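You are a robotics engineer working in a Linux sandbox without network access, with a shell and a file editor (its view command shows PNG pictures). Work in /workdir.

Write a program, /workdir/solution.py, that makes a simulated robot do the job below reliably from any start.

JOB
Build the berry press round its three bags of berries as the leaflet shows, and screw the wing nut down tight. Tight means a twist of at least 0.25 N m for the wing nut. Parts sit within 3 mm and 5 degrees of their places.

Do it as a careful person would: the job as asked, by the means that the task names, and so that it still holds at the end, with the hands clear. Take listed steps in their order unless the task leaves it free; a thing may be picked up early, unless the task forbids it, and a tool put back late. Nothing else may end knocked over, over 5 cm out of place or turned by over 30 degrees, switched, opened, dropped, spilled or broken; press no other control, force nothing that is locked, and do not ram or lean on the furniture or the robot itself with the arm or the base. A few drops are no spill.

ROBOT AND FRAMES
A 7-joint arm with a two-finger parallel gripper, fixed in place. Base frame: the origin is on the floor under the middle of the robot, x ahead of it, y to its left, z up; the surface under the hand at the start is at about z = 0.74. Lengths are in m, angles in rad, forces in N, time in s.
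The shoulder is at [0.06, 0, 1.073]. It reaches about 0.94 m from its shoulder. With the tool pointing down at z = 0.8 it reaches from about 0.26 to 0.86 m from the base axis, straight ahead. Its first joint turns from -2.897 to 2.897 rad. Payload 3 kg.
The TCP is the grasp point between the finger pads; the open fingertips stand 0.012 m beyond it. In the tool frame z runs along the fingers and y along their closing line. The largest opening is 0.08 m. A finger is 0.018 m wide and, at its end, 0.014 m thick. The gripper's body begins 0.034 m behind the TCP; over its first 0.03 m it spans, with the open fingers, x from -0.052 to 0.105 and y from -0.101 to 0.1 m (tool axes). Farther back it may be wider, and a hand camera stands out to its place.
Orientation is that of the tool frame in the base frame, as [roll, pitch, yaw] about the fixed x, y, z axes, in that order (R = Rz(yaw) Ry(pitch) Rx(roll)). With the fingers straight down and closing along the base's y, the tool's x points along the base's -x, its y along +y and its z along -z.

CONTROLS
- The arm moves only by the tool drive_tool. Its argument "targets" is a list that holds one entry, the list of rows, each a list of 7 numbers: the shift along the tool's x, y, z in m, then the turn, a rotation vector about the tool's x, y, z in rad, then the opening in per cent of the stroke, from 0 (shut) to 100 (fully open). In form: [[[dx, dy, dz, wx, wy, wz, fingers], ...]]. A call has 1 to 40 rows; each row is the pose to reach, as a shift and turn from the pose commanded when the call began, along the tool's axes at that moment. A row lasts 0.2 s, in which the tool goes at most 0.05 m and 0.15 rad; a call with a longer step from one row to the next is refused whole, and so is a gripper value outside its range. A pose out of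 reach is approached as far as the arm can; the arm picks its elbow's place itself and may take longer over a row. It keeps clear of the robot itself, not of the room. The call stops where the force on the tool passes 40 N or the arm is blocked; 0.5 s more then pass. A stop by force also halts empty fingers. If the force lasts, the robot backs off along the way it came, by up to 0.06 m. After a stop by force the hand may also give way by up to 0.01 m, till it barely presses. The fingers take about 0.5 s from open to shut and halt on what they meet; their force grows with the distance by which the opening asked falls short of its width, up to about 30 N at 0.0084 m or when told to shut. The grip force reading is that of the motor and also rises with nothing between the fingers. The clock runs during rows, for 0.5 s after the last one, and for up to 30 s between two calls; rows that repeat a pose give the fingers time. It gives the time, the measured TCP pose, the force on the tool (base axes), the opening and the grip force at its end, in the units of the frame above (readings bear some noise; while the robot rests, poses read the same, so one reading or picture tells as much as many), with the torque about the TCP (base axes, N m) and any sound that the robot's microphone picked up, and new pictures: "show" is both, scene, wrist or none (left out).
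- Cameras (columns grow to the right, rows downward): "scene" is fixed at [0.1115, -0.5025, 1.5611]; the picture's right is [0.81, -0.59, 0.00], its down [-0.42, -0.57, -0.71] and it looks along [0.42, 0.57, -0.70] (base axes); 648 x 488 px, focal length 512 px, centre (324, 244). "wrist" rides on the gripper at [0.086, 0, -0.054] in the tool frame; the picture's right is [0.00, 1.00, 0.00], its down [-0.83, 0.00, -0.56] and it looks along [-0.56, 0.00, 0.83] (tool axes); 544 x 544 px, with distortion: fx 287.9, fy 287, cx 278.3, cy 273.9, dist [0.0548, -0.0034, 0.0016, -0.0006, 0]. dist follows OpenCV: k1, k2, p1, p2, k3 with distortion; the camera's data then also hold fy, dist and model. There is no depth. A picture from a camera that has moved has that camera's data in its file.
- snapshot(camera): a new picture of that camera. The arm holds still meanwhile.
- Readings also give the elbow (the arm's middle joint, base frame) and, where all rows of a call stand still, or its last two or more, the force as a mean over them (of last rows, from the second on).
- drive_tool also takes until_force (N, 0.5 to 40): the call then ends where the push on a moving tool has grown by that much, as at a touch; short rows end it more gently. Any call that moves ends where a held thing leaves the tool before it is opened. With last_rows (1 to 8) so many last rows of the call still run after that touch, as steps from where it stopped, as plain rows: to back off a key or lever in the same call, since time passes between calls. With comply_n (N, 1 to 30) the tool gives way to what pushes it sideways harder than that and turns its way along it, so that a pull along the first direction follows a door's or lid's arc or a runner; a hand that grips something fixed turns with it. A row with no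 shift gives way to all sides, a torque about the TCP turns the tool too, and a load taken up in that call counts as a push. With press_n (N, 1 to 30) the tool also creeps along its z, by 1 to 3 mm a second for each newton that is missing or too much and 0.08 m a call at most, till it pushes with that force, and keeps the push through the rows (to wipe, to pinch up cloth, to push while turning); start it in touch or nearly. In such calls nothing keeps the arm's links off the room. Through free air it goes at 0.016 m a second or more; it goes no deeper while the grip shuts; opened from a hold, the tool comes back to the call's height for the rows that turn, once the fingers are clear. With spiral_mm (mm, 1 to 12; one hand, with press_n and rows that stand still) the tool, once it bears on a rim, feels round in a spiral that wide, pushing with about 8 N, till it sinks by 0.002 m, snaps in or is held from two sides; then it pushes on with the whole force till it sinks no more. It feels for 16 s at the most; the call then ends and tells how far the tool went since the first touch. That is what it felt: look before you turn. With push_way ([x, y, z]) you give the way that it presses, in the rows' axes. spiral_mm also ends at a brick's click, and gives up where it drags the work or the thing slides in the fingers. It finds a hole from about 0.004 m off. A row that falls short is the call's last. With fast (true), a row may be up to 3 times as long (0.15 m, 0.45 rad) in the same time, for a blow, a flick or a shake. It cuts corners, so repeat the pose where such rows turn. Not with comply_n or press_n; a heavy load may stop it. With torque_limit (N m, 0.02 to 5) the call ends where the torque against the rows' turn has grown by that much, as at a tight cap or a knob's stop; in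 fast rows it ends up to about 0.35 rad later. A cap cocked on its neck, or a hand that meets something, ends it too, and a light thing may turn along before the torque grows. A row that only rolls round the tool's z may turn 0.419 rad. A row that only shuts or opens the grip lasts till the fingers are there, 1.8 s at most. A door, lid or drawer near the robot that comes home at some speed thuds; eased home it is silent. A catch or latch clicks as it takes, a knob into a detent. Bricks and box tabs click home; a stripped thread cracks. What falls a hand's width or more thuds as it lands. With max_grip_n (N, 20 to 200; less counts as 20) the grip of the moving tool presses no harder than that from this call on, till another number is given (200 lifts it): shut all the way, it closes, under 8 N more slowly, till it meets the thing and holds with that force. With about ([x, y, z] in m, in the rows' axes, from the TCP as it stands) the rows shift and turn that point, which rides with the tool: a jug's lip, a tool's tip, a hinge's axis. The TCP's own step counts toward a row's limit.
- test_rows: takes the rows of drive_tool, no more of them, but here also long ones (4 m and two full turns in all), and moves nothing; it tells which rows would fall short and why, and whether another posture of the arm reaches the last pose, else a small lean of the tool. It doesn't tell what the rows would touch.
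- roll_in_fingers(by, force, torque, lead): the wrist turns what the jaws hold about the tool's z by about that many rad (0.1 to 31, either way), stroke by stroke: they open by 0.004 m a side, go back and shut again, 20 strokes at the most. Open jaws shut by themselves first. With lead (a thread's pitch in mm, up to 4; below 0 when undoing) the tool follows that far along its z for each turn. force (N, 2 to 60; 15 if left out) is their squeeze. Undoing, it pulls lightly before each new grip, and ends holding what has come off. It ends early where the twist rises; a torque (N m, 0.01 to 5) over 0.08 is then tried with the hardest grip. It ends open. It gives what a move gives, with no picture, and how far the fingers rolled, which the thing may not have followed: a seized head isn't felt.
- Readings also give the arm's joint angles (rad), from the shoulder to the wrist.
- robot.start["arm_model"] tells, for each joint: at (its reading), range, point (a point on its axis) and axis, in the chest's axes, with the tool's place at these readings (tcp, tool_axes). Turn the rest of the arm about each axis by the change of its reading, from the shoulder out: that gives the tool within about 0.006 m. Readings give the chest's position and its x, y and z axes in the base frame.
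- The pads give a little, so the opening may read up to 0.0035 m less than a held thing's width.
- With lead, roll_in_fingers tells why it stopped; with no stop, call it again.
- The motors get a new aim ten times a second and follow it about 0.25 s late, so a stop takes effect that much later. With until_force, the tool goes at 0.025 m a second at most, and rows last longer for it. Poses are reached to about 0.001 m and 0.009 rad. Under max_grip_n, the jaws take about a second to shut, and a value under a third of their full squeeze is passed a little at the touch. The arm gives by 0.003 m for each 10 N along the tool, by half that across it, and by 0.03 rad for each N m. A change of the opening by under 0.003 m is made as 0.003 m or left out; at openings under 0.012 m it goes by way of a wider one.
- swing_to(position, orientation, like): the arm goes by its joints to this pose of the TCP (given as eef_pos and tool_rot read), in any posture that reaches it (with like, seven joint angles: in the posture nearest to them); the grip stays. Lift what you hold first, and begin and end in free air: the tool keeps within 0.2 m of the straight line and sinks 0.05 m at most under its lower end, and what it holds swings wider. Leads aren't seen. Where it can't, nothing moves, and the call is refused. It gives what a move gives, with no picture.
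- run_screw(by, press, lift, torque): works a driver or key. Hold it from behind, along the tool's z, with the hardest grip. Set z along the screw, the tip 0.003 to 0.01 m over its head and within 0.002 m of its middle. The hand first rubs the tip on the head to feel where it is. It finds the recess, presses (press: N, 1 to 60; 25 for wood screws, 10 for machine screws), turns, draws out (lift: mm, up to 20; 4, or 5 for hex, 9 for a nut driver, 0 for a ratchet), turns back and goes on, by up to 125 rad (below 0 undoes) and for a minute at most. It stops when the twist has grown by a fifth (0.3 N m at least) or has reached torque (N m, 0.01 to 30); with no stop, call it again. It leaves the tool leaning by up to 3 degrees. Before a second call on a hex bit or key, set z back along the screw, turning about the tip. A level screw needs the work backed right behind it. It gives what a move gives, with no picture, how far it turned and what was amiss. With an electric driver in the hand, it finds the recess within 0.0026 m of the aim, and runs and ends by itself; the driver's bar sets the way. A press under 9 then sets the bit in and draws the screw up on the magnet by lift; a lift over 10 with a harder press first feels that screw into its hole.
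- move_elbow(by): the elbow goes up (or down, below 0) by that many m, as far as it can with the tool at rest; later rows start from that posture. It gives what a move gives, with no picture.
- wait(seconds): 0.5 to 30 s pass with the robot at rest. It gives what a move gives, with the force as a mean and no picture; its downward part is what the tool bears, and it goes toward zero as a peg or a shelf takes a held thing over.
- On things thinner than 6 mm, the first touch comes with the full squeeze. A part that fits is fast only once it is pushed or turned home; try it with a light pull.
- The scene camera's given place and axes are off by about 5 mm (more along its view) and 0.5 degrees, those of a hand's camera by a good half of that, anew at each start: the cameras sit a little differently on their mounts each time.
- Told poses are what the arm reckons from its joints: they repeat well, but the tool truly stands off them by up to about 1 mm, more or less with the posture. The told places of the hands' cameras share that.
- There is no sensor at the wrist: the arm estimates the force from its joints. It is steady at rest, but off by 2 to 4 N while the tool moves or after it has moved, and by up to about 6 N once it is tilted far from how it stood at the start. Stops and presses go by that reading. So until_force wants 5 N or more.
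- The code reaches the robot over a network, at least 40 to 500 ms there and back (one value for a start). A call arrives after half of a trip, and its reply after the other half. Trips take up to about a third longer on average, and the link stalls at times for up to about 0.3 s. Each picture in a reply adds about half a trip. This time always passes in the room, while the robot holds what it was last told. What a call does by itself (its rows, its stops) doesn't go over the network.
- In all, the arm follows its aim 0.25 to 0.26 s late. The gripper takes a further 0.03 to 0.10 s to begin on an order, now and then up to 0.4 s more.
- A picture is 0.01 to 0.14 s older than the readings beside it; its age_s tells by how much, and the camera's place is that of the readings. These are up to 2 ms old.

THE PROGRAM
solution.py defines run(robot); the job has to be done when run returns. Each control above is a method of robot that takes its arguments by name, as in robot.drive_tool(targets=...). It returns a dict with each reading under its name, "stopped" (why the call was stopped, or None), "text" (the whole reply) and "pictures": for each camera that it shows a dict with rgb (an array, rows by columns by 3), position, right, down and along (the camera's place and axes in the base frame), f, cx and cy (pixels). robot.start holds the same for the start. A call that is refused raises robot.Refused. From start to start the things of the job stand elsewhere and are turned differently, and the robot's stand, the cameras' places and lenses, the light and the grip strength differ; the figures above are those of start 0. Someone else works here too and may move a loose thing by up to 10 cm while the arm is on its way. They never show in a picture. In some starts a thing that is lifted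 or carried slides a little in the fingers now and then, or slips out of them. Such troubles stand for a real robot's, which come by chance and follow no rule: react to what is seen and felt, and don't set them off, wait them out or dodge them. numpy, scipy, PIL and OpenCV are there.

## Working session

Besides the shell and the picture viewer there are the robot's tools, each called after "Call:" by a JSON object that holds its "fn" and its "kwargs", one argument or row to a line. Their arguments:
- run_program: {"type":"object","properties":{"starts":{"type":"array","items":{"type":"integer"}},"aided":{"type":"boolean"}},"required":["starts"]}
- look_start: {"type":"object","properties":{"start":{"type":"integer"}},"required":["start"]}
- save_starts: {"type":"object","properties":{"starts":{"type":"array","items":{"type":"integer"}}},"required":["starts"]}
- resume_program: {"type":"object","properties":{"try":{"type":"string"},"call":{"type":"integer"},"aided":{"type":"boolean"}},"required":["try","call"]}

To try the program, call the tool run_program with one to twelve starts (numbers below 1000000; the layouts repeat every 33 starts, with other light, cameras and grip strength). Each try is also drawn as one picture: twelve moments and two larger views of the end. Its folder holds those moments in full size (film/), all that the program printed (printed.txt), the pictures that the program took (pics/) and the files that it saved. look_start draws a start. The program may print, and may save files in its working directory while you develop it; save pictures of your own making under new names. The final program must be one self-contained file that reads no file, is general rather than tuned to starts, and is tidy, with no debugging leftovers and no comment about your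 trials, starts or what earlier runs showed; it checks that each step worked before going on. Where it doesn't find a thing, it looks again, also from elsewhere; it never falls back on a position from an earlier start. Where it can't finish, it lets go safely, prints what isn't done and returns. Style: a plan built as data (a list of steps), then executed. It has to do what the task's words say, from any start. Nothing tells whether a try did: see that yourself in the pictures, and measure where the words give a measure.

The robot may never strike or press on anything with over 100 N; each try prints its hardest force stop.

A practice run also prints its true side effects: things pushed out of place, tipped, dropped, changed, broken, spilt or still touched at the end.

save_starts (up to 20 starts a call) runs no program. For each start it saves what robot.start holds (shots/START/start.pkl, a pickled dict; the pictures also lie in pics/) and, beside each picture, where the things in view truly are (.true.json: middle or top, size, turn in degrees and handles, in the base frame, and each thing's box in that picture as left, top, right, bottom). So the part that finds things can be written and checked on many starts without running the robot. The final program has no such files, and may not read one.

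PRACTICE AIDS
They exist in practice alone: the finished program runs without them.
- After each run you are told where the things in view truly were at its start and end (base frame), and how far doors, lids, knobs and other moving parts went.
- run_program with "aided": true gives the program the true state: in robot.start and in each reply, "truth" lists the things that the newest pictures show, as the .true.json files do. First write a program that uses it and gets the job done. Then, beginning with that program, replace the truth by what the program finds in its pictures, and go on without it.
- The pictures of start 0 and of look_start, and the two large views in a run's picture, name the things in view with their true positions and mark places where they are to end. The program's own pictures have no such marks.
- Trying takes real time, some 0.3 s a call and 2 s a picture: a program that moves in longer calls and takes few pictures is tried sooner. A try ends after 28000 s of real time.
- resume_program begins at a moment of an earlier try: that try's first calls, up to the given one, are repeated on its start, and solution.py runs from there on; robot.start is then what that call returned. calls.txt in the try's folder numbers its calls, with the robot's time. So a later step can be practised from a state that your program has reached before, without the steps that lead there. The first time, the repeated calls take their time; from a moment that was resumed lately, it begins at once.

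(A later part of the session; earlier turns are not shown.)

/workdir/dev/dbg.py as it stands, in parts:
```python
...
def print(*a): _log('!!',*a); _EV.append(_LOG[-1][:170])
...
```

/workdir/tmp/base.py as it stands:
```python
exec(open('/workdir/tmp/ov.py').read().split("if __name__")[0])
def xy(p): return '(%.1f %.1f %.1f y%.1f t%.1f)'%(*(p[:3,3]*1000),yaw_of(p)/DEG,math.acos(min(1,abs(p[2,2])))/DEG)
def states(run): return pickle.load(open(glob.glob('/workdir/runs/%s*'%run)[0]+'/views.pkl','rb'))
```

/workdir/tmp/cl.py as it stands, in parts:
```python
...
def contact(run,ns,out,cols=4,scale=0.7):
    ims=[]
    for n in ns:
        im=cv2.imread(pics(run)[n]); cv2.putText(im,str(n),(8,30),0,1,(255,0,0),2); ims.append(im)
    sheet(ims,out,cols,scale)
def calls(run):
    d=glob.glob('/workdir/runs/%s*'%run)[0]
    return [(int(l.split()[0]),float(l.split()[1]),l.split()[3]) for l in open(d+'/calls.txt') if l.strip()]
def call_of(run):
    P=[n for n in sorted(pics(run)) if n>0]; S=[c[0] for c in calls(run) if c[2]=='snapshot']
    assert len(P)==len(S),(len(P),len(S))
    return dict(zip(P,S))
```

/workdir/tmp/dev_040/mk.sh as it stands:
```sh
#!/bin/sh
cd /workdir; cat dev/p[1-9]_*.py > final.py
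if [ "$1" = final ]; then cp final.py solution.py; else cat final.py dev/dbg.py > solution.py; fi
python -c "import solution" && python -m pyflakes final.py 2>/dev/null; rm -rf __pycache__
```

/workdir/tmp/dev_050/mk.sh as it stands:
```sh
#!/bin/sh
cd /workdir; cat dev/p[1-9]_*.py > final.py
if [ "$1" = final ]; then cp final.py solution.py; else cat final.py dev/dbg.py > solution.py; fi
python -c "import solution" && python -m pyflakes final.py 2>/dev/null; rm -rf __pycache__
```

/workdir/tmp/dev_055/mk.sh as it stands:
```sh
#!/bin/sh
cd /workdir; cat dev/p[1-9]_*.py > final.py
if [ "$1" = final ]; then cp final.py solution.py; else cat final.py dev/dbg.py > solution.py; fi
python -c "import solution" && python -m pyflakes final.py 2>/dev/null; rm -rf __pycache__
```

Call:
{"fn": "run_program", "kwargs": {
  "starts": [149,150,151,152,153,154,155,156,157,158,159,160]
}}

```text
start 149: the program ran to its end; ended at 982 s after 487 calls; force stops 0; side effects: none; picture: runs/057_start149/film.png
truly, at the start (base frame, m): berry press pan middle [0.494, 0.173, 0.837], turned -92.0 degrees; muslin berry bag middle [0.704, 0.578, 0.783], turned -96.0 degrees; muslin berry bag middle [0.694, 0.489, 0.783], turned -96.0 degrees; muslin berry bag middle [0.684, 0.399, 0.783], turned -96.0 degrees; press stave middle [0.526, 0.608, 0.801], turned -96.0 degrees; press stave middle [0.52, 0.558, 0.801], turned -96.0 degrees; press stave middle [0.515, 0.508, 0.801], turned -96.0 degrees; press stave middle [0.51, 0.458, 0.801], turned -96.0 degrees; press stave middle [0.504, 0.409, 0.801], turned -96.0 degrees; press stave middle [0.61, 0.598, 0.801], turned -96.0 degrees; press stave middle [0.605, 0.549, 0.801], turned -96.0 degrees; press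 stave middle [0.6, 0.499, 0.801], turned -96.0 degrees; press stave middle [0.594, 0.449, 0.801], turned -96.0 degrees; press stave middle [0.589, 0.4, 0.801], turned -96.0 degrees; basket hoop middle [0.629, -0.106, 0.754], turned -91.0 degrees; pressing board middle [0.469, -0.087, 0.758], turned -91.0 degrees
truly, at the end (base frame, m): berry press pan middle [0.575, 0.169, 0.837], turned -92.0 degrees; muslin berry bag middle [0.572, 0.139, 0.815], turned -109.0 degrees; muslin berry bag middle [0.624, 0.168, 0.815], turned 101.0 degrees; press stave middle [0.614, 0.234, 0.833], turned -110.0 degrees; press stave middle [0.659, 0.166, 0.833], turned -2.0 degrees; press stave middle [0.609, 0.101, 0.833], turned -74.0 degrees; press stave middle [0.532, 0.13, 0.833], turned -146.0 degrees; press stave middle [0.52, 0.171, 0.833], turned 178.0 degrees; press stave middle [0.535, 0.212, 0.833], turned 142.0 degrees; press stave middle [0.571, 0.235, 0.833], turned -74.0 degrees; press stave middle [0.648, 0.208, 0.833], turned -146.0 degrees; press stave middle [0.645, 0.126, 0.833], turned 142.0 degrees; press stave middle [0.566, 0.103, 0.833], turned -110.0 degrees; basket hoop middle [0.59, 0.169, 0.883], turned -93.0 degrees; pressing board middle [0.59, 0.169, 0.868], turned -92.0 degrees; pressing block middle [0.59, 0.169, 0.897], turned -93.0 degrees
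The press is built and the wing nut is tight.

start 150: the program ran to its end; ended at 977 s after 510 calls; force stops 0; side effects: none; picture: runs/057_start150/film.png
truly, at the start (base frame, m): berry press pan middle [0.543, 0.138, 0.837], turned -81.0 degrees; muslin berry bag middle [0.696, 0.521, 0.783], turned -95.0 degrees; muslin berry bag middle [0.688, 0.432, 0.783], turned -95.0 degrees; muslin berry bag middle [0.68, 0.342, 0.783], turned -95.0 degrees; press stave middle [0.517, 0.547, 0.801], turned -95.0 degrees; press stave middle [0.513, 0.498, 0.801], turned -95.0 degrees; press stave middle [0.509, 0.448, 0.801], turned -95.0 degrees; press stave middle [0.504, 0.398, 0.801], turned -95.0 degrees; press stave middle [0.5, 0.348, 0.801], turned -95.0 degrees; press stave middle [0.602, 0.54, 0.801], turned -95.0 degrees; press stave middle [0.598, 0.49, 0.801], turned -95.0 degrees; press stave middle [0.593, 0.44, 0.801], turned -95.0 degrees; press stave middle [0.589, 0.39, 0.801], turned -95.0 degrees; press stave middle [0.584, 0.341, 0.801], turned -95.0 degrees; basket hoop middle [0.631, -0.142, 0.754], turned -84.0 degrees; pressing board middle [0.47, -0.143, 0.758], turned -84.0 degrees
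truly, at the end (base frame, m): berry press pan middle [0.543, 0.138, 0.837], turned -81.0 degrees; muslin berry bag middle [0.546, 0.107, 0.815], turned -6.0 degrees; press stave middle [0.57, 0.209, 0.833], turned -99.0 degrees; press stave middle [0.627, 0.151, 0.833], turned -172.0 degrees; press stave middle [0.589, 0.078, 0.833], turned 117.0 degrees; press stave middle [0.508, 0.091, 0.833], turned -135.0 degrees; press stave middle [0.489, 0.13, 0.833], turned -171.0 degrees; press stave middle [0.498, 0.171, 0.834], turned -27.0 degrees; press stave middle [0.527, 0.203, 0.833], turned -63.0 degrees; press stave middle [0.608, 0.189, 0.833], turned -135.0 degrees; press stave middle [0.62, 0.108, 0.833], turned -27.0 degrees; press stave middle [0.547, 0.071, 0.833], turned -99.0 degrees; basket hoop middle [0.558, 0.139, 0.884], turned -85.0 degrees; pressing board middle [0.559, 0.14, 0.868], turned -81.0 degrees; pressing block middle [0.559, 0.14, 0.897], turned -89.0 degrees; thrust washer middle [0.558, 0.139, 0.915], turned -85.0 degrees
stand bag 2 between the ribs: the bag slipped out of the fingers
start the wing nut on the spindle: the fingers missed the nut
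The press is built and the wing nut is tight.

start 151: the program ran to its end; ended at 996 s after 513 calls; force stops 0; side effects: none; picture: runs/057_start151/film.png
truly, at the start (base frame, m): berry press pan middle [0.613, 0.211, 0.837], turned 104.0 degrees; muslin berry bag middle [0.71, 0.595, 0.783], turned -90.0 degrees; muslin berry bag middle [0.71, 0.505, 0.783], turned -90.0 degrees; muslin berry bag middle [0.71, 0.415, 0.783], turned -90.0 degrees; press stave middle [0.53, 0.605, 0.801], turned -90.0 degrees; press stave middle [0.53, 0.555, 0.801], turned -90.0 degrees; press stave middle [0.53, 0.505, 0.801], turned -90.0 degrees; press stave middle [0.53, 0.455, 0.801], turned -90.0 degrees; press stave middle [0.53, 0.405, 0.801], turned -90.0 degrees; press stave middle [0.615, 0.605, 0.801], turned -90.0 degrees; press stave middle [0.615, 0.555, 0.801], turned -90.0 degrees; press stave middle [0.615, 0.505, 0.801], turned -90.0 degrees; press stave middle [0.615, 0.455, 0.801], turned -90.0 degrees; press stave middle [0.615, 0.405, 0.801], turned -90.0 degrees; basket hoop middle [0.621, -0.093, 0.754], turned -92.0 degrees; pressing board middle [0.462, -0.071, 0.758], turned -92.0 degrees
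truly, at the end (base frame, m): berry press pan middle [0.613, 0.211, 0.837], turned 104.0 degrees; press stave middle [0.594, 0.138, 0.833], turned -94.0 degrees; press stave middle [0.531, 0.19, 0.833], turned -166.0 degrees; press stave middle [0.561, 0.266, 0.833], turned -58.0 degrees; press stave middle [0.643, 0.261, 0.833], turned -129.0 degrees; press stave middle [0.667, 0.225, 0.833], turned -166.0 degrees; press stave middle [0.664, 0.182, 0.833], turned 158.0 degrees; press stave middle [0.635, 0.15, 0.834], turned -58.0 degrees; press stave middle [0.554, 0.153, 0.833], turned -129.0 degrees; press stave middle [0.534, 0.233, 0.833], turned -22.0 degrees; press stave middle [0.603, 0.277, 0.833], turned -93.0 degrees; basket hoop middle [0.599, 0.208, 0.884], turned -88.0 degrees; pressing board middle [0.599, 0.208, 0.868], turned -75.0 degrees; pressing block middle [0.598, 0.208, 0.897], turned -97.0 degrees; thrust washer middle [0.598, 0.208, 0.915], turned -90.0 degrees; wing nut middle [0.598, 0.207, 0.934], turned -54.0 degrees
stand stave 2 in its socket: the stave slipped out of the fingers
stand stave 7 in its socket: the stave slipped out of the fingers
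put the washer on the block: the washer slipped out of the fingers
start the wing nut on the spindle: the fingers missed the nut
The press is built and the wing nut is tight.

start 152: the program ran to its end; ended at 923 s after 470 calls; force stops 0; side effects: none; picture: runs/057_start152/film.png
truly, at the start (base frame, m): berry press pan middle [0.588, 0.207, 0.837], turned 4.0 degrees; muslin berry bag middle [0.702, 0.592, 0.783], turned -92.0 degrees; muslin berry bag middle [0.698, 0.502, 0.783], turned -92.0 degrees; muslin berry bag middle [0.695, 0.413, 0.783], turned -92.0 degrees; press stave middle [0.522, 0.609, 0.801], turned -92.0 degrees; press stave middle [0.52, 0.559, 0.801], turned -92.0 degrees; press stave middle [0.518, 0.509, 0.801], turned -92.0 degrees; press stave middle [0.517, 0.459, 0.801], turned -92.0 degrees; press stave middle [0.515, 0.409, 0.801], turned -92.0 degrees; press stave middle [0.607, 0.606, 0.801], turned -92.0 degrees; press stave middle [0.605, 0.556, 0.801], turned -92.0 degrees; press stave middle [0.603, 0.506, 0.801], turned -92.0 degrees; press stave middle [0.601, 0.456, 0.801], turned -92.0 degrees; press stave middle [0.6, 0.406, 0.801], turned -92.0 degrees; basket hoop middle [0.625, -0.08, 0.754], turned -83.0 degrees; pressing board middle [0.464, -0.082, 0.758], turned -83.0 degrees
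truly, at the end (base frame, m): berry press pan middle [0.588, 0.207, 0.837], turned 4.0 degrees; press stave middle [0.52, 0.239, 0.833], turned -14.0 degrees; press stave middle [0.583, 0.291, 0.833], turned -86.0 degrees; press stave middle [0.652, 0.248, 0.833], turned -158.0 degrees; press stave middle [0.631, 0.17, 0.834], turned 130.0 degrees; press stave middle [0.592, 0.152, 0.833], turned -86.0 degrees; press stave middle [0.55, 0.163, 0.833], turned -122.0 degrees; press stave middle [0.523, 0.196, 0.833], turned -158.0 degrees; press stave middle [0.543, 0.276, 0.833], turned -50.0 degrees; press stave middle [0.625, 0.281, 0.833], turned -122.0 degrees; press stave middle [0.655, 0.205, 0.833], turned -14.0 degrees; basket hoop middle [0.588, 0.222, 0.884], turned -80.0 degrees; pressing board middle [0.587, 0.222, 0.868], turned 4.0 degrees; pressing block middle [0.587, 0.221, 0.897], turned -80.0 degrees; thrust washer middle [0.588, 0.222, 0.915], turned -76.0 degrees; wing nut middle [0.587, 0.222, 0.934], turned -63.0 degrees
The press is built and the wing nut is tight.

start 153: the program ran to its end; ended at 827 s after 450 calls; force stops 1, the hardest at 40 N; side effects: none; picture: runs/057_start153/film.png
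truly, at the start (base frame, m): berry press pan middle [0.552, 0.148, 0.837], turned -82.0 degrees; muslin berry bag middle [0.697, 0.542, 0.783], turned -93.0 degrees; muslin berry bag middle [0.693, 0.452, 0.783], turned -93.0 degrees; muslin berry bag middle [0.688, 0.362, 0.783], turned -93.0 degrees; press stave middle [0.518, 0.561, 0.801], turned -93.0 degrees; press stave middle [0.515, 0.511, 0.801], turned -93.0 degrees; press stave middle [0.513, 0.461, 0.801], turned -93.0 degrees; press stave middle [0.51, 0.411, 0.801], turned -93.0 degrees; press stave middle [0.508, 0.361, 0.801], turned -93.0 degrees; press stave middle [0.603, 0.557, 0.801], turned -93.0 degrees; press stave middle [0.6, 0.507, 0.801], turned -93.0 degrees; press stave middle [0.598, 0.457, 0.801], turned -93.0 degrees; press stave middle [0.595, 0.407, 0.801], turned -93.0 degrees; press stave middle [0.593, 0.357, 0.801], turned -93.0 degrees; basket hoop middle [0.634, -0.168, 0.754], turned -103.0 degrees; pressing board middle [0.482, -0.116, 0.758], turned -103.0 degrees
truly, at the end (base frame, m): berry press pan middle [0.552, 0.148, 0.837], turned -82.0 degrees; muslin berry bag middle [0.602, 0.156, 0.815], turned 166.0 degrees; muslin berry bag middle [0.545, 0.177, 0.815], turned -14.0 degrees; press stave middle [0.579, 0.219, 0.833], turned -100.0 degrees; press stave middle [0.637, 0.16, 0.833], turned -172.0 degrees; press stave middle [0.597, 0.089, 0.834], turned 116.0 degrees; press stave middle [0.517, 0.102, 0.833], turned -136.0 degrees; press stave middle [0.498, 0.14, 0.833], turned -172.0 degrees; press stave middle [0.506, 0.183, 0.833], turned -27.0 degrees; press stave middle [0.536, 0.213, 0.833], turned -64.0 degrees; press stave middle [0.617,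 0.199, 0.833], turned -136.0 degrees; press stave middle [0.629, 0.118, 0.833], turned -28.0 degrees; press stave middle [0.555, 0.082, 0.833], turned -100.0 degrees; basket hoop middle [0.567, 0.151, 0.884], turned -103.0 degrees; pressing board middle [0.567, 0.151, 0.868], turned -82.0 degrees; pressing block middle [0.567, 0.151, 0.897], turned -105.0 degrees
The press is built and the wing nut is tight.

start 154: the program ran to its end; ended at 936 s after 455 calls; force stops 0; side effects: none; picture: runs/057_start154/film.png
truly, at the start (base frame, m): berry press pan middle [0.686, 0.08, 0.837], turned -93.0 degrees; muslin berry bag middle [0.771, 0.457, 0.783], turned -87.0 degrees; muslin berry bag middle [0.777, 0.367, 0.783], turned -87.0 degrees; muslin berry bag middle [0.782, 0.277, 0.783], turned -87.0 degrees; press stave middle [0.591, 0.456, 0.801], turned -87.0 degrees; press stave middle [0.594, 0.406, 0.801], turned -87.0 degrees; press stave middle [0.597, 0.356, 0.801], turned -87.0 degrees; press stave middle [0.6, 0.306, 0.801], turned -87.0 degrees; press stave middle [0.603, 0.256, 0.801], turned -87.0 degrees; press stave middle [0.676, 0.461, 0.801], turned -87.0 degrees; press stave middle [0.679, 0.411, 0.801], turned -87.0 degrees; press stave middle [0.682, 0.361, 0.801], turned -87.0 degrees; press stave middle [0.685, 0.311, 0.801], turned -87.0 degrees; press stave middle [0.688, 0.261, 0.801], turned -87.0 degrees; basket hoop middle [0.745, -0.209, 0.754], turned -93.0 degrees; pressing board middle [0.587, -0.182, 0.758], turned -93.0 degrees
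truly, at the end (base frame, m): berry press pan middle [0.686, 0.08, 0.837], turned -93.0 degrees; muslin berry bag middle [0.682, 0.05, 0.815], turned -19.0 degrees; press stave middle [0.759, 0.118, 0.833], turned -147.0 degrees; press stave middle [0.72, 0.012, 0.833], turned -75.0 degrees; press stave middle [0.677, 0.014, 0.833], turned -110.0 degrees; press stave middle [0.643, 0.041, 0.833], turned -147.0 degrees; press stave middle [0.632, 0.083, 0.833], turned 177.0 degrees; press stave middle [0.647, 0.123, 0.833], turned -39.0 degrees; press stave middle [0.683, 0.147, 0.833], turned -75.0 degrees; press stave middle [0.726, 0.145, 0.833], turned -111.0 degrees; press stave middle [0.771, 0.077, 0.833], turned -3.0 degrees; press stave middle [0.756, 0.036, 0.833], turned -39.0 degrees; basket hoop middle [0.702, 0.08, 0.883], turned -96.0 degrees; pressing board middle [0.702, 0.08, 0.868], turned -93.0 degrees; pressing block middle [0.702, 0.081, 0.897], turned -96.0 degrees; thrust washer middle [0.701, 0.079, 0.915], turned -97.0 degrees
The press is built and the wing nut is tight.

start 155: the program ran to its end; ended at 990 s after 462 calls; force stops 0; side effects: none; picture: runs/057_start155/film.png
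truly, at the start (base frame, m): berry press pan middle [0.582, 0.153, 0.837], turned -71.0 degrees; muslin berry bag middle [0.686, 0.544, 0.783], turned -95.0 degrees; muslin berry bag middle [0.678, 0.454, 0.783], turned -95.0 degrees; muslin berry bag middle [0.671, 0.364, 0.783], turned -95.0 degrees; press stave middle [0.507, 0.569, 0.801], turned -95.0 degrees; press stave middle [0.503, 0.519, 0.801], turned -95.0 degrees; press stave middle [0.499, 0.469, 0.801], turned -95.0 degrees; press stave middle [0.495, 0.419, 0.801], turned -95.0 degrees; press stave middle [0.491, 0.369, 0.801], turned -95.0 degrees; press stave middle [0.592, 0.562, 0.801], turned -95.0 degrees; press stave middle [0.588, 0.512, 0.801], turned -95.0 degrees; press stave middle [0.584, 0.462, 0.801], turned -95.0 degrees; press stave middle [0.579, 0.412, 0.801], turned -95.0 degrees; press stave middle [0.575, 0.362, 0.801], turned -95.0 degrees; basket hoop middle [0.634, -0.13, 0.754], turned -82.0 degrees; pressing board middle [0.473, -0.137, 0.758], turned -82.0 degrees
truly, at the end (base frame, m): berry press pan middle [0.582, 0.153, 0.837], turned -71.0 degrees; muslin berry bag middle [0.59, 0.123, 0.815], turned -16.0 degrees; muslin berry bag middle [0.57, 0.18, 0.815], turned -153.0 degrees; press stave middle [0.596, 0.227, 0.833], turned -89.0 degrees; press stave middle [0.662, 0.18, 0.833], turned -161.0 degrees; press stave middle [0.638, 0.102, 0.833], turned 126.0 degrees; press stave middle [0.555, 0.101, 0.833], turned -125.0 degrees; press stave middle [0.53, 0.136, 0.833], turned -161.0 degrees; press stave middle [0.53, 0.179, 0.833], turned -17.0 degrees; press stave middle [0.555, 0.214, 0.833], turned -53.0 degrees; press stave middle [0.637, 0.215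, 0.833], turned -125.0 degrees; press stave middle [0.663, 0.137, 0.833], turned -18.0 degrees; press stave middle [0.597, 0.088, 0.833], turned -89.0 degrees; basket hoop middle [0.597, 0.157, 0.883], turned -82.0 degrees; pressing board middle [0.597, 0.158, 0.868], turned -72.0 degrees; pressing block middle [0.595, 0.158, 0.897], turned -83.0 degrees
stand bag 2 between the ribs: the fingers missed the bag
The press is built and the wing nut is tight.

start 156: the program ran to its end; ended at 929 s after 496 calls; force stops 1, the hardest at 40 N; side effects: none; picture: runs/057_start156/film.png
truly, at the start (base frame, m): berry press pan middle [0.606, 0.242, 0.837], turned -171.0 degrees; muslin berry bag middle [0.694, 0.643, 0.783], turned -90.0 degrees; muslin berry bag middle [0.694, 0.553, 0.783], turned -90.0 degrees; muslin berry bag middle [0.695, 0.463, 0.783], turned -90.0 degrees; press stave middle [0.514, 0.653, 0.801], turned -90.0 degrees; press stave middle [0.514, 0.603, 0.801], turned -90.0 degrees; press stave middle [0.514, 0.553, 0.801], turned -90.0 degrees; press stave middle [0.514, 0.503, 0.801], turned -90.0 degrees; press stave middle [0.515, 0.453, 0.801], turned -90.0 degrees; press stave middle [0.599, 0.653, 0.801], turned -90.0 degrees; press stave middle [0.599, 0.603, 0.801], turned -90.0 degrees; press stave middle [0.599, 0.553, 0.801], turned -90.0 degrees; press stave middle [0.599, 0.503, 0.801], turned -90.0 degrees; press stave middle [0.6, 0.453, 0.801], turned -90.0 degrees; basket hoop middle [0.644, -0.037, 0.754], turned -94.0 degrees; pressing board middle [0.486, -0.007, 0.758], turned -94.0 degrees
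truly, at the end (base frame, m): berry press pan middle [0.606, 0.242, 0.837], turned -171.0 degrees; muslin berry bag middle [0.576, 0.239, 0.815], turned -111.0 degrees; muslin berry bag middle [0.635, 0.249, 0.815], turned -20.0 degrees; press stave middle [0.677, 0.217, 0.833], turned -9.0 degrees; press stave middle [0.62, 0.159, 0.833], turned -81.0 degrees; press stave middle [0.546, 0.195, 0.833], turned -153.0 degrees; press stave middle [0.56, 0.276, 0.834], turned -45.0 degrees; press stave middle [0.597, 0.297, 0.833], turned -81.0 degrees; press stave middle [0.639, 0.29, 0.833], turned -117.0 degrees; press stave middle [0.67, 0.259, 0.833], turned -153.0 degrees; press stave middle [0.658, 0.179, 0.833], turned -45.0 degrees; press stave middle [0.577, 0.165, 0.833], turned -117.0 degrees; press stave middle [0.539, 0.238, 0.833], turned -9.0 degrees; basket hoop middle [0.607, 0.226, 0.884], turned -103.0 degrees; pressing board middle [0.609, 0.227, 0.868], turned -171.0 degrees; pressing block middle [0.609, 0.227, 0.897], turned -96.0 degrees
The press is built and the wing nut is tight.

start 157: the program ran to its end; ended at 1317 s after 541 calls; force stops 0; side effects: none; picture: runs/057_start157/film.png
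truly, at the start (base frame, m): berry press pan middle [0.583, 0.21, 0.837], turned 174.0 degrees; muslin berry bag middle [0.696, 0.601, 0.783], turned -90.0 degrees; muslin berry bag middle [0.695, 0.511, 0.783], turned -90.0 degrees; muslin berry bag middle [0.694, 0.421, 0.783], turned -90.0 degrees; press stave middle [0.516, 0.613, 0.801], turned -90.0 degrees; press stave middle [0.515, 0.563, 0.801], turned -90.0 degrees; press stave middle [0.515, 0.513, 0.801], turned -90.0 degrees; press stave middle [0.515, 0.463, 0.801], turned -90.0 degrees; press stave middle [0.514, 0.413, 0.801], turned -90.0 degrees; press stave middle [0.601, 0.612, 0.801], turned -90.0 degrees; press stave middle [0.6, 0.562, 0.801], turned -90.0 degrees; press stave middle [0.6, 0.512, 0.801], turned -90.0 degrees; press stave middle [0.6, 0.462, 0.801], turned -90.0 degrees; press stave middle [0.599, 0.412, 0.801], turned -90.0 degrees; basket hoop middle [0.644, -0.065, 0.754], turned -87.0 degrees; pressing board middle [0.483, -0.057, 0.758], turned -87.0 degrees
truly, at the end (base frame, m): berry press pan middle [0.583, 0.21, 0.837], turned 174.0 degrees; muslin berry bag middle [0.554, 0.214, 0.815], turned -124.0 degrees; muslin berry bag middle [0.579, 0.159, 0.815], turned 34.0 degrees; muslin berry bag middle [0.613, 0.209, 0.815], turned -21.0 degrees; press stave middle [0.646, 0.167, 0.833], turned -24.0 degrees; press stave middle [0.574, 0.126, 0.834], turned -96.0 degrees; press stave middle [0.516, 0.18, 0.834], turned -168.0 degrees; press stave middle [0.547, 0.255, 0.833], turned -60.0 degrees; press stave middle [0.589, 0.264, 0.833], turned -96.0 degrees; press stave middle [0.628, 0.247, 0.833], turned -132.0 degrees; press stave middle [0.65, 0.209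, 0.833], turned -168.0 degrees; press stave middle [0.617, 0.134, 0.834], turned -60.0 degrees; press stave middle [0.536, 0.144, 0.834], turned -132.0 degrees; press stave middle [0.517, 0.223, 0.834], turned -24.0 degrees; basket hoop middle [0.584, 0.197, 0.884], turned -82.0 degrees; pressing board middle [0.483, -0.057, 0.758], turned -87.0 degrees
stand bag 3 between the ribs: the bag slipped out of the fingers
put the hoop over the staves: the hoop does not sit in its place
put the hoop over the staves: no hoop is to be seen
put the hoop over the staves: no hoop is to be seen
put the hoop over the staves: no hoop is to be seen
put the hoop over the staves: no hoop is to be seen
put the hoop over the staves: no hoop is to be seen
put the hoop over the staves: no hoop is to be seen
put the hoop over the staves: no hoop is to be seen
put the hoop over the staves: no hoop is to be seen
put the hoop over the staves: no hoop is to be seen
Not done: put the hoop over the staves; lay the board on the bags; put the block on the board; put the washer on the block; start the wing nut on the spindle; screw the wing nut down tight; leave the other tray where it stood

start 158: the program ran to its end; ended at 797 s after 470 calls; force stops 0; side effects: none; picture: runs/057_start158/film.png
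truly, at the start (base frame, m): berry press pan middle [0.569, 0.116, 0.837], turned -93.0 degrees; muslin berry bag middle [0.683, 0.482, 0.783], turned -92.0 degrees; muslin berry bag middle [0.68, 0.392, 0.783], turned -92.0 degrees; muslin berry bag middle [0.678, 0.302, 0.783], turned -92.0 degrees; press stave middle [0.503, 0.497, 0.801], turned -92.0 degrees; press stave middle [0.501, 0.447, 0.801], turned -92.0 degrees; press stave middle [0.5, 0.397, 0.801], turned -92.0 degrees; press stave middle [0.499, 0.347, 0.801], turned -92.0 degrees; press stave middle [0.497, 0.297, 0.801], turned -92.0 degrees; press stave middle [0.588, 0.495, 0.801], turned -92.0 degrees; press stave middle [0.586, 0.445, 0.801], turned -92.0 degrees; press stave middle [0.585, 0.395, 0.801], turned -92.0 degrees; press stave middle [0.584, 0.345, 0.801], turned -92.0 degrees; press stave middle [0.582, 0.295, 0.801], turned -92.0 degrees; basket hoop middle [0.658, -0.148, 0.754], turned -86.0 degrees; pressing board middle [0.498, -0.141, 0.758], turned -86.0 degrees
truly, at the end (base frame, m): berry press pan middle [0.569, 0.116, 0.837], turned -93.0 degrees; muslin berry bag middle [0.567, 0.086, 0.815], turned 35.0 degrees; muslin berry bag middle [0.62, 0.113, 0.815], turned -65.0 degrees; press stave middle [0.61, 0.18, 0.833], turned -111.0 degrees; press stave middle [0.654, 0.112, 0.833], turned -3.0 degrees; press stave middle [0.559, 0.05, 0.833], turned -111.0 degrees; press stave middle [0.526, 0.077, 0.833], turned -147.0 degrees; press stave middle [0.515, 0.119, 0.833], turned 177.0 degrees; press stave middle [0.53, 0.159, 0.833], turned -39.0 degrees; press stave middle [0.567, 0.183, 0.833], turned -75.0 degrees; press stave middle [0.643, 0.153, 0.833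], turned -147.0 degrees; press stave middle [0.637, 0.072, 0.834], turned -39.0 degrees; press stave middle [0.603, 0.048, 0.833], turned -75.0 degrees; basket hoop middle [0.584, 0.115, 0.884], turned -88.0 degrees; pressing board middle [0.585, 0.115, 0.868], turned -93.0 degrees; pressing block middle [0.585, 0.116, 0.897], turned -89.0 degrees
stand stave 7 in its socket: the stave slipped out of the fingers
stand stave 8 in its socket: the stave slipped out of the fingers
put the hoop over the staves: the hoop slipped out of the fingers
The press is built and the wing nut is tight.

start 159: the program ran to its end; ended at 852 s after 454 calls; force stops 0; side effects: none; picture: runs/057_start159/film.png
truly, at the start (base frame, m): berry press pan middle [0.604, 0.121, 0.837], turned -90.0 degrees; muslin berry bag middle [0.741, 0.499, 0.783], turned -89.0 degrees; muslin berry bag middle [0.743, 0.409, 0.783], turned -89.0 degrees; muslin berry bag middle [0.745, 0.319, 0.783], turned -89.0 degrees; press stave middle [0.561, 0.505, 0.801], turned -89.0 degrees; press stave middle [0.562, 0.455, 0.801], turned -89.0 degrees; press stave middle [0.563, 0.405, 0.801], turned -89.0 degrees; press stave middle [0.564, 0.355, 0.801], turned -89.0 degrees; press stave middle [0.566, 0.305, 0.801], turned -89.0 degrees; press stave middle [0.646, 0.507, 0.801], turned -89.0 degrees; press stave middle [0.647, 0.457, 0.801], turned -89.0 degrees; press stave middle [0.648, 0.407, 0.801], turned -89.0 degrees; press stave middle [0.649, 0.357, 0.801], turned -89.0 degrees; press stave middle [0.651, 0.307, 0.801], turned -89.0 degrees; basket hoop middle [0.679, -0.207, 0.754], turned -96.0 degrees; pressing board middle [0.522, -0.173, 0.758],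 turned -96.0 degrees
truly, at the end (base frame, m): berry press pan middle [0.604, 0.121, 0.837], turned -90.0 degrees; muslin berry bag middle [0.602, 0.151, 0.815], turned -88.0 degrees; press stave middle [0.675, 0.162, 0.833], turned -144.0 degrees; press stave middle [0.676, 0.08, 0.833], turned -36.0 degrees; press stave middle [0.598, 0.054, 0.833], turned -108.0 degrees; press stave middle [0.563, 0.079, 0.833], turned -144.0 degrees; press stave middle [0.549, 0.121, 0.833], turned -180.0 degrees; press stave middle [0.564, 0.16, 0.834], turned -36.0 degrees; press stave middle [0.598, 0.187, 0.833], turned -72.0 degrees; press stave middle [0.641, 0.187, 0.833], turned -108.0 degrees; press stave middle [0.689, 0.121, 0.833], turned 0.0 degrees; press stave middle [0.641, 0.055, 0.833], turned -72.0 degrees; basket hoop middle [0.62, 0.121, 0.884], turned -96.0 degrees; pressing board middle [0.62, 0.121, 0.868], turned -90.0 degrees; pressing block middle [0.62, 0.121, 0.897], turned -96.0 degrees; thrust washer middle [0.62, 0.121, 0.915], turned -96.0 degrees
The press is built and the wing nut is tight.

start 160: the program ran to its end; ended at 896 s after 507 calls; force stops 0; side effects: none; picture: runs/057_start160/film.png
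truly, at the start (base frame, m): berry press pan middle [0.617, 0.149, 0.837], turned -88.0 degrees; muslin berry bag middle [0.726, 0.574, 0.783], turned -82.0 degrees; muslin berry bag middle [0.738, 0.485, 0.783], turned -82.0 degrees; muslin berry bag middle [0.75, 0.396, 0.783], turned -82.0 degrees; press stave middle [0.546, 0.56, 0.801], turned -82.0 degrees; press stave middle [0.553, 0.51, 0.801], turned -82.0 degrees; press stave middle [0.56, 0.461, 0.801], turned -82.0 degrees; press stave middle [0.566, 0.411, 0.801], turned -82.0 degrees; press stave middle [0.573, 0.362, 0.801], turned -82.0 degrees; press stave middle [0.631, 0.571, 0.801], turned -82.0 degrees; press stave middle [0.637, 0.522, 0.801], turned -82.0 degrees; press stave middle [0.644, 0.472, 0.801], turned -82.0 degrees; press stave middle [0.651, 0.423, 0.801], turned -82.0 degrees; press stave middle [0.657, 0.373, 0.801], turned -82.0 degrees; basket hoop middle [0.707, -0.133, 0.754], turned -95.0 degrees; pressing board middle [0.549, -0.104, 0.758], turned -95.0 degrees
truly, at the end (base frame, m): berry press pan middle [0.617, 0.149, 0.837], turned -88.0 degrees; muslin berry bag middle [0.615, 0.118, 0.815], turned -21.0 degrees; muslin berry bag middle [0.666, 0.151, 0.815], turned 149.0 degrees; press stave middle [0.687, 0.191, 0.833], turned -142.0 degrees; press stave middle [0.688, 0.111, 0.834], turned -34.0 degrees; press stave middle [0.612, 0.082, 0.833], turned -106.0 degrees; press stave middle [0.577, 0.106, 0.833], turned -142.0 degrees; press stave middle [0.562, 0.147, 0.833], turned -179.0 degrees; press stave middle [0.574, 0.189, 0.833], turned 145.0 degrees; press stave middle [0.609, 0.215, 0.833], turned -70.0 degrees; press stave middle [0.652, 0.216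, 0.833], turned -106.0 degrees; press stave middle [0.702, 0.151, 0.833], turned 1.0 degrees; press stave middle [0.655, 0.084, 0.833], turned -70.0 degrees; basket hoop middle [0.632, 0.148, 0.884], turned -94.0 degrees; pressing board middle [0.633, 0.15, 0.868], turned -88.0 degrees; pressing block middle [0.633, 0.149, 0.897], turned -93.0 degrees
The press is built and the wing nut is tight.
```

```bash
cd /workdir && cat tmp/cl.py; ls runs/057_start157; grep -n -i "force\|stopp" runs/057_start153/calls.txt | head -5; head -c 1500 runs/057_start157/calls.txt
```

```text
exec(open('/workdir/tmp/base.py').read())
_M=states('049')[0]['mount']
def pics(run):
    d=glob.glob('/workdir/runs/%s*'%run)[0]
    return {int(f.split('/')[-1].split('_')[0]):f for f in glob.glob(d+'/pics/*_wrist.png')}
def cview(run,n,gap=0.04):
    f=pics(run)[n]; pic=json.load(open(f[:-3]+'json')); pic['rgb']=cv2.imread(f)[...,::-1].copy()
    cam=frame(pic['position'],Rotation.from_matrix(np.column_stack([pic[k] for k in('right','down','along')])).as_matrix())
    m=frame((0.086,0,-0.054),Rotation.from_matrix(np.array([[0,1,0],[-0.83,0,-0.56],[-0.56,0,0.83]]).T).as_matrix())
    return View(pic,cam@inverse(m),m,gap)
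def contact(run,ns,out,cols=4,scale=0.7):
    ims=[]
    for n in ns:
        im=cv2.imread(pics(run)[n]); cv2.putText(im,str(n),(8,30),0,1,(255,0,0),2); ims.append(im)
    sheet(ims,out,cols,scale)
def calls(run):
    d=glob.glob('/workdir/runs/%s*'%run)[0]
    return [(int(l.split()[0]),float(l.split()[1]),l.split()[3]) for l in open(d+'/calls.txt') if l.strip()]
def call_of(run):
    P=[n for n in sorted(pics(run)) if n>0]; S=[c[0] for c in calls(run) if c[2]=='snapshot']
    assert len(P)==len(S),(len(P),len(S))
    return dict(zip(P,S))
calls.txt
film
film.png
pics
printed.txt
solution.py
1 5.6 s drive_tool
2 5.7 s snapshot
3 9.0 s drive_tool
4 9.1 s snapshot
5 12.4 s drive_tool
6 12.5 s snapshot
7 26.2 s drive_tool
8 26.3 s snapshot
9 31.1 s drive_tool
10 31.1 s snapshot
11 36.2 s drive_tool
12 36.3 s snapshot
13 39.5 s drive_tool
14 39.6 s snapshot
15 44.4 s drive_tool
16 44.5 s snapshot
17 49.8 s drive_tool
18 49.9 s snapshot
19 55.9 s drive_tool
20 59.1 s drive_tool
21 64.0 s drive_tool
22 65.0 s drive_tool
23 66.4 s drive_tool
24 69.6 s drive_tool
25 69.7 s snapshot
26 76.7 s drive_tool
27 76.8 s snapshot
28 80.1 s drive_tool
29 80.2 s snapshot
30 83.5 s drive_tool
31 83.6 s snapshot
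32 98.6 s drive_tool
33 98.7 s snapshot
34 100.8 s drive_tool
35 100.9 s snapshot
36 103.0 s drive_tool
37 104.5 s drive_tool
38 107.5 s drive_tool
39 109.2 s drive_tool
40 110.4 s drive_tool
41 114.6 s drive_tool
42 114.7 s snapshot
43 118.2 s drive_tool
44 118.3 s snapshot
45 119.9 s drive_tool
46 121.3 s drive_tool
47 124.5 s drive_tool
48 125.7 s drive_tool
49 127.9 s drive_tool
50 128.0 s snapshot
51 131.8 s drive_tool
52 131.9 s snapshot
53 134.0 s drive_tool
54 134.1 s snapshot
55 136.4 s drive_tool
56 139.2 s drive_tool
57 140.9 s drive_tool
58 142.1 s drive_tool
59 150.8 s drive_tool
60 150.9 s snapshot
61 154.3 s drive_tool
62 154.4 s snapshot
63 156.0 s drive_tool
64 157.4 s drive_tool
65 158.8 s drive_tool
66 161.8 s drive_tool
67 163.0 s drive_tool
68 165.2 s drive_tool
69 165.3 s snapshot
70 169.7 s drive_tool
71 169.8 s snapshot
72 171.9 s drive_tool
73 172.0 s
```

View /workdir/runs/057_start157/film.png

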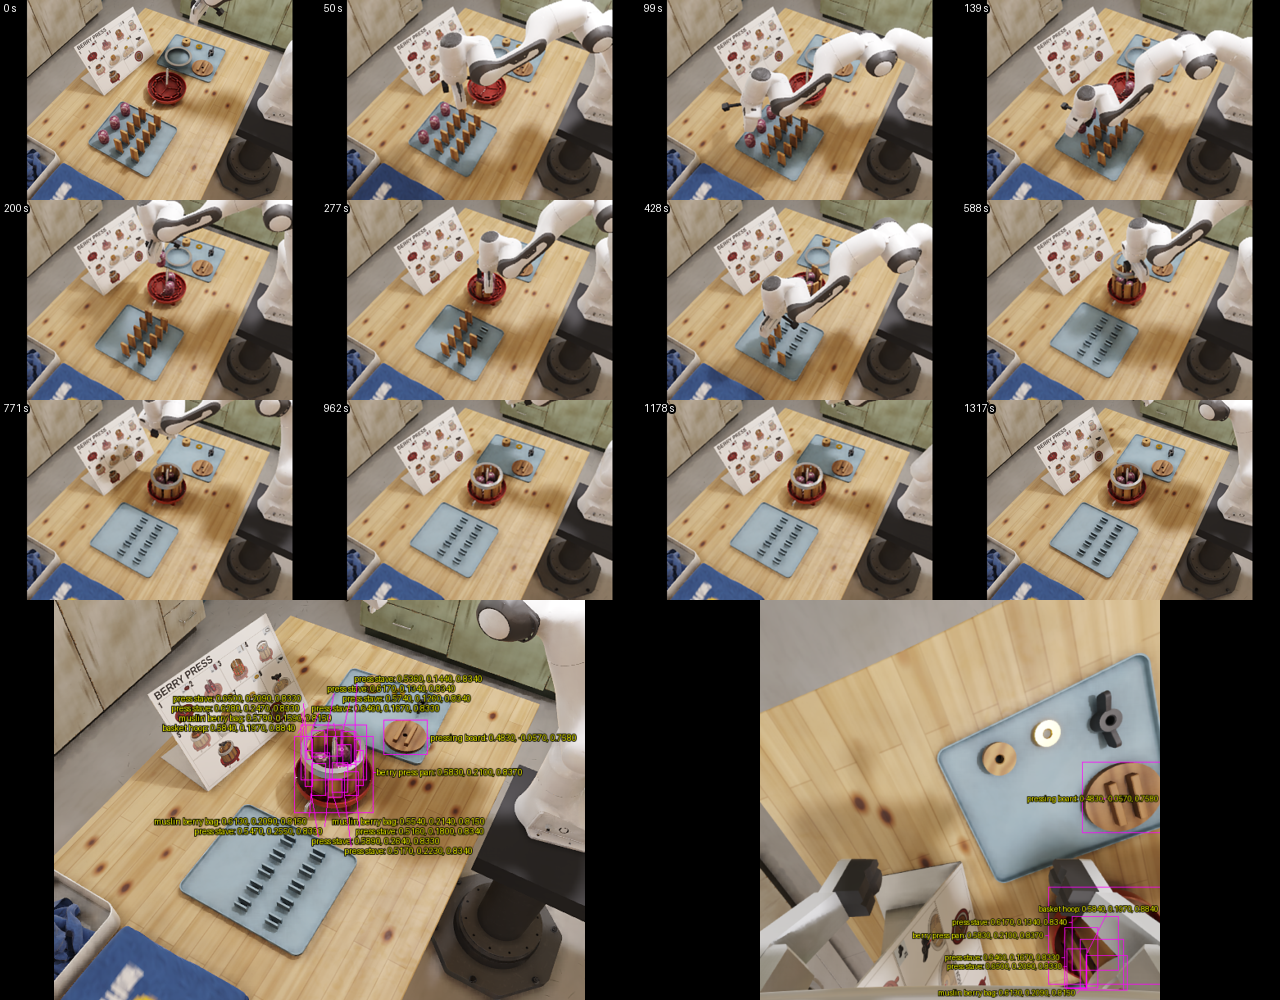

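```bash
cd /workdir && export OMP_NUM_THREADS=1 && cat tmp/base.py; awk '$2>555 && $2<690' runs/057_start157/calls.txt | tr '\n' ';'; python -c "
exec(open('tmp/cl.py').read())
c=call_of('057_start157'); T={a:b for a,b,_ in calls('057_start157')}
print([(p,k,T[k]) for p,k in c.items() if 555<T[k]<700])
ns=[p for p,k in c.items() if 570<T[k]<680][:12]
contact('057_start157',ns,'tmp/o.png',4,0.7)
"
```

```text
exec(open('/workdir/tmp/ov.py').read().split("if __name__")[0])
def xy(p): return '(%.1f %.1f %.1f y%.1f t%.1f)'%(*(p[:3,3]*1000),yaw_of(p)/DEG,math.acos(min(1,abs(p[2,2])))/DEG)
def states(run): return pickle.load(open(glob.glob('/workdir/runs/%s*'%run)[0]+'/views.pkl','rb'))
293 558.0 s drive_tool;294 562.0 s drive_tool;295 563.0 s drive_tool;296 564.5 s drive_tool;297 567.7 s drive_tool;298 567.8 s snapshot;299 574.7 s drive_tool;300 574.8 s snapshot;301 577.5 s drive_tool;302 577.6 s snapshot;303 580.3 s drive_tool;304 582.1 s drive_tool;305 583.3 s drive_tool;306 584.5 s drive_tool;307 587.9 s drive_tool;308 588.0 s snapshot;309 590.2 s drive_tool;310 590.4 s snapshot;311 591.9 s drive_tool;312 594.9 s drive_tool;313 596.1 s drive_tool;314 598.3 s drive_tool;315 598.4 s snapshot;316 603.7 s drive_tool;317 605.3 s drive_tool;318 607.3 s drive_tool;319 612.1 s drive_tool;320 612.2 s snapshot;321 615.9 s drive_tool;322 617.5 s drive_tool;323 619.4 s drive_tool;324 623.4 s drive_tool;325 623.5 s snapshot;326 627.2 s drive_tool;327 628.8 s drive_tool;328 630.8 s drive_tool;329 635.4 s drive_tool;330 635.5 s snapshot;331 639.3 s drive_tool;332 640.7 s drive_tool;333 642.5 s drive_tool;334 646.5 s drive_tool;335 646.6 s snapshot;336 650.4 s drive_tool;337 651.9 s drive_tool;338 653.6 s drive_tool;339 656.9 s drive_tool;340 657.0 s snapshot;341 660.3 s drive_tool;342 660.4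 s snapshot;343 663.7 s drive_tool;344 663.8 s snapshot;345 675.5 s drive_tool;346 675.6 s snapshot;347 678.6 s drive_tool;348 678.7 s snapshot;349 681.6 s drive_tool;350 681.7 s snapshot;351 684.6 s drive_tool;352 684.7 s snapshot;353 688.2 s drive_tool;354 688.3 s snapshot;[(341, 298, 567.8), (343, 300, 574.8), (345, 302, 577.6), (352, 308, 588.0), (354, 310, 590.4), (359, 315, 598.4), (364, 320, 612.2), (370, 325, 623.5), (375, 330, 635.5), (380, 335, 646.6), (386, 340, 657.0), (388, 342, 660.4), (390, 344, 663.8), (392, 346, 675.6), (394, 348, 678.7), (396, 350, 681.7), (398, 352, 684.7), (401, 354, 688.3), (403, 356, 691.7), (405, 358, 694.8), (407, 360, 697.8)]
```

View /workdir/tmp/o.png

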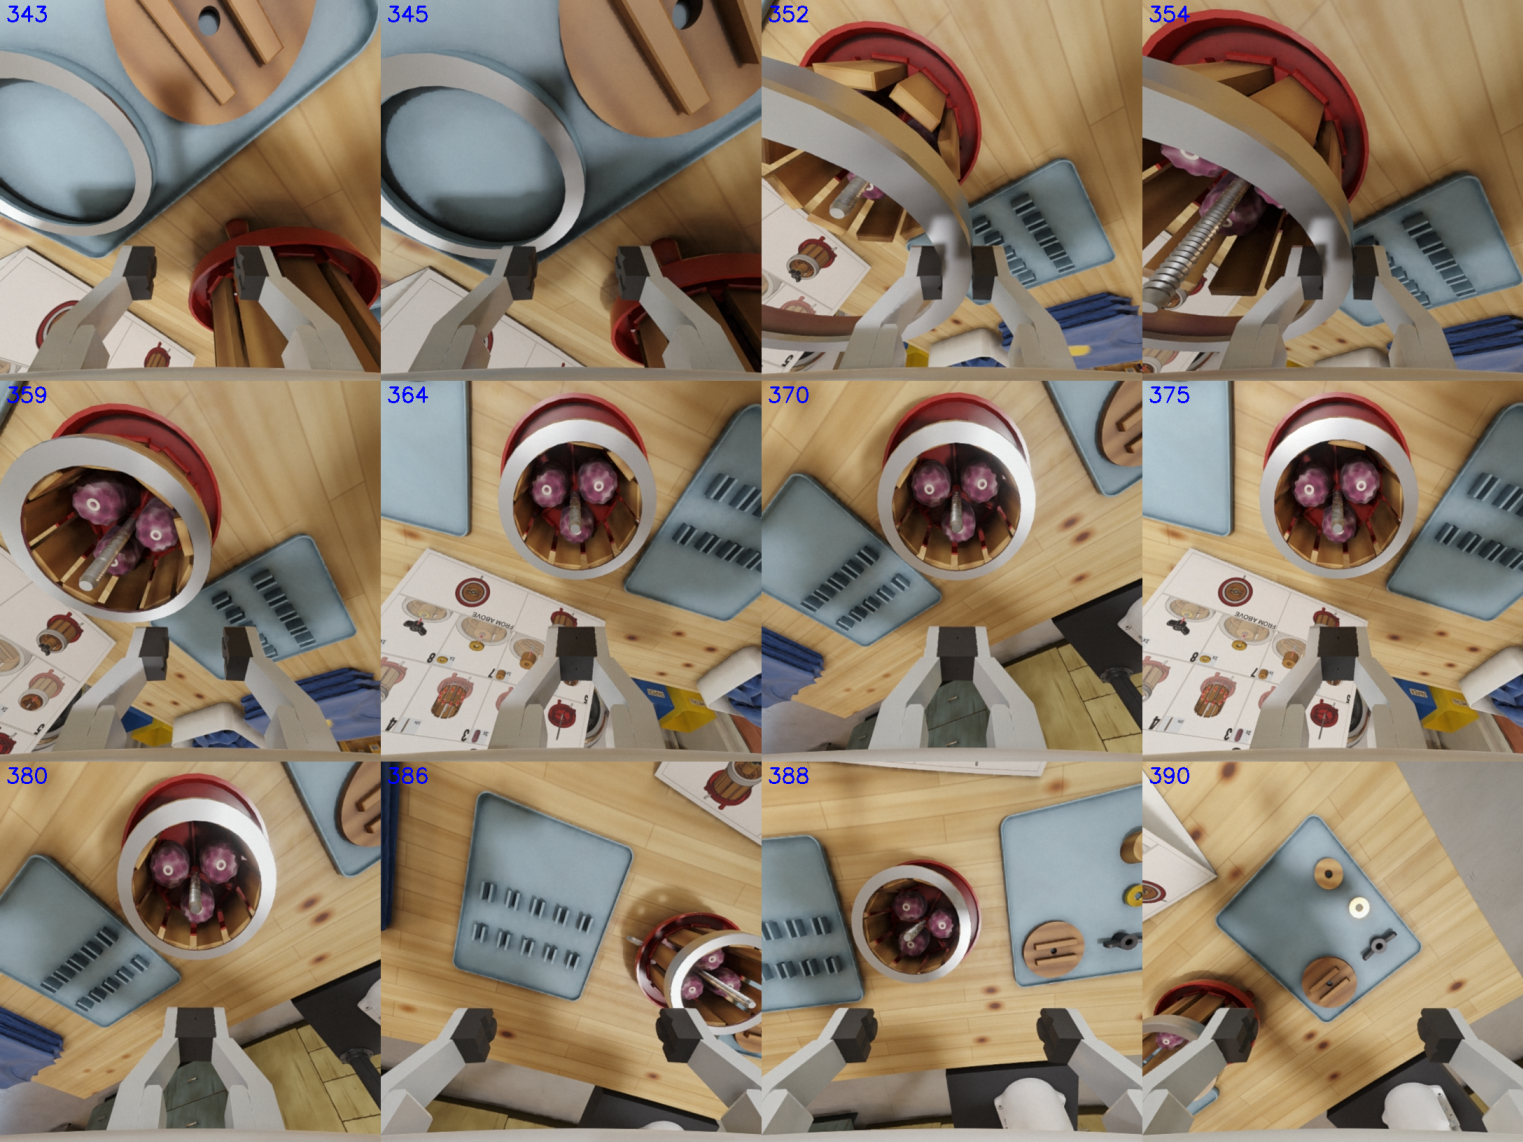

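```bash
cd /workdir && cp -r dev tmp/dev_057 && cp solution.py tmp/solution_057.py && dev/mk.sh && cat dev/res2.py | head -40; cat tmp/lg.sh; cat tmp/ev.py
```

```text
# usage: res2.py run call step_prefix [x y of a lost stave] -> resume from a run of the clean build
import sys,subprocess
subprocess.run(['/workdir/dev/mk.sh'])
exec(open('/workdir/tmp/cl.py').read())
R,call,step=sys.argv[1],int(sys.argv[2]),sys.argv[3]
vs=[cview(R,n,0.08) for n in sorted(pics(R))[1:22]]
i=next(k for k,v in enumerate(vs) if abs(v.hand[2,3]-0.99)<0.004 and tilt_of(v.hand@frame(axes=np.diag([1,-1,-1])))<0.03)
vs=vs[i:i+5]; fs=[sightings(v,PAN,TABLE,vs[0].hand[:3,3],0.15,[],3,ROUGHLY_RESTING)[0][1] for v in vs]
m=vs[0].mount; mount,pan=calibrate(vs,fs,m)
pan=pan@upright(yaw=SOCKETS[np.argmax(sum(spout_scores(v,pan,[]) for v in vs))])
built=[]
for name,action,args in PLAN:
    if name.startswith(step): break
    if action in (Job.fit,Job.start_nut): built.append((args[0].shape.name,args[1]))
st=dict(delta=inverse(m)@mount,pan=pan,table=TABLE,trays=[],loose=[],built=built,held=[],more=dict(leads=[upright(float(sys.argv[4]),float(sys.argv[5]),TABLE)] if len(sys.argv)>4 else []))
s=open('/workdir/solution.py').read().replace('_RESUME=None','_RESUME=%r'%pickle.dumps((st,step,call)))
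open('/workdir/solution.py','w').write(s); print('pan',xy(pan),'built',len(built))
#!/bin/sh
# lg.sh run from to [all]
d=$(ls -d /workdir/runs/$1*|head -1)
if [ "$4" = all ]; then awk -v a=$2 -v b=$3 '$1>=a&&$1<=b' $d/all.txt | sed 's/drive_tool//; s/, /,/g; s/ {} / /; s/\.0,/,/g; s/ J\[[^]]*\]//' | cut -c1-200
else awk -v a=$2 -v b=$3 '{n=substr($1,2)+0} n>=a&&n<=b' $d/log.txt | sed 's/stopped in row/row/; s/; the commanded.*//; s/  */ /g' | cut -c1-${W:-190}; fi
import sys,glob,re,itertools
for d in sorted(glob.glob('/workdir/runs/%s_start*'%sys.argv[1]),key=lambda d:int(d.split('start')[-1])):
    out=[]
    for l in open(d+'/log.txt'):
        m=re.match(r'\[(\d+) \d+s\] !! (.*)',l)
        if m:
            t=m.group(2)
            if 'slipped' in t and out and out[-1][1].startswith('DROP'): continue
            t=t if t.startswith('DROP') else 'NOT DONE' if t.startswith('Not done') else t.split(': ',1)[-1]
            for a,b in (('is not where it was seen','?'),('the ',''),('is to be seen','seen'),('up ','^'),(' aside ','>'),('press is built and wing nut is tight.','OK'),(' out of fingers',''),('does not','not')): t=t.replace(a,b)
            out.append((m.group(1),t[:44]))
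        if 'Traceback' in l: out.append(('','CRASH'))
    g=[(k,list(v)) for k,v in itertools.groupby(out,key=lambda o:o[1])]
    print(d.split('start')[-1]+':','; '.join('%s %s%s'%(v[0][0],k,' x%d'%len(v) if len(v)>1 else '') for k,v in g))
```

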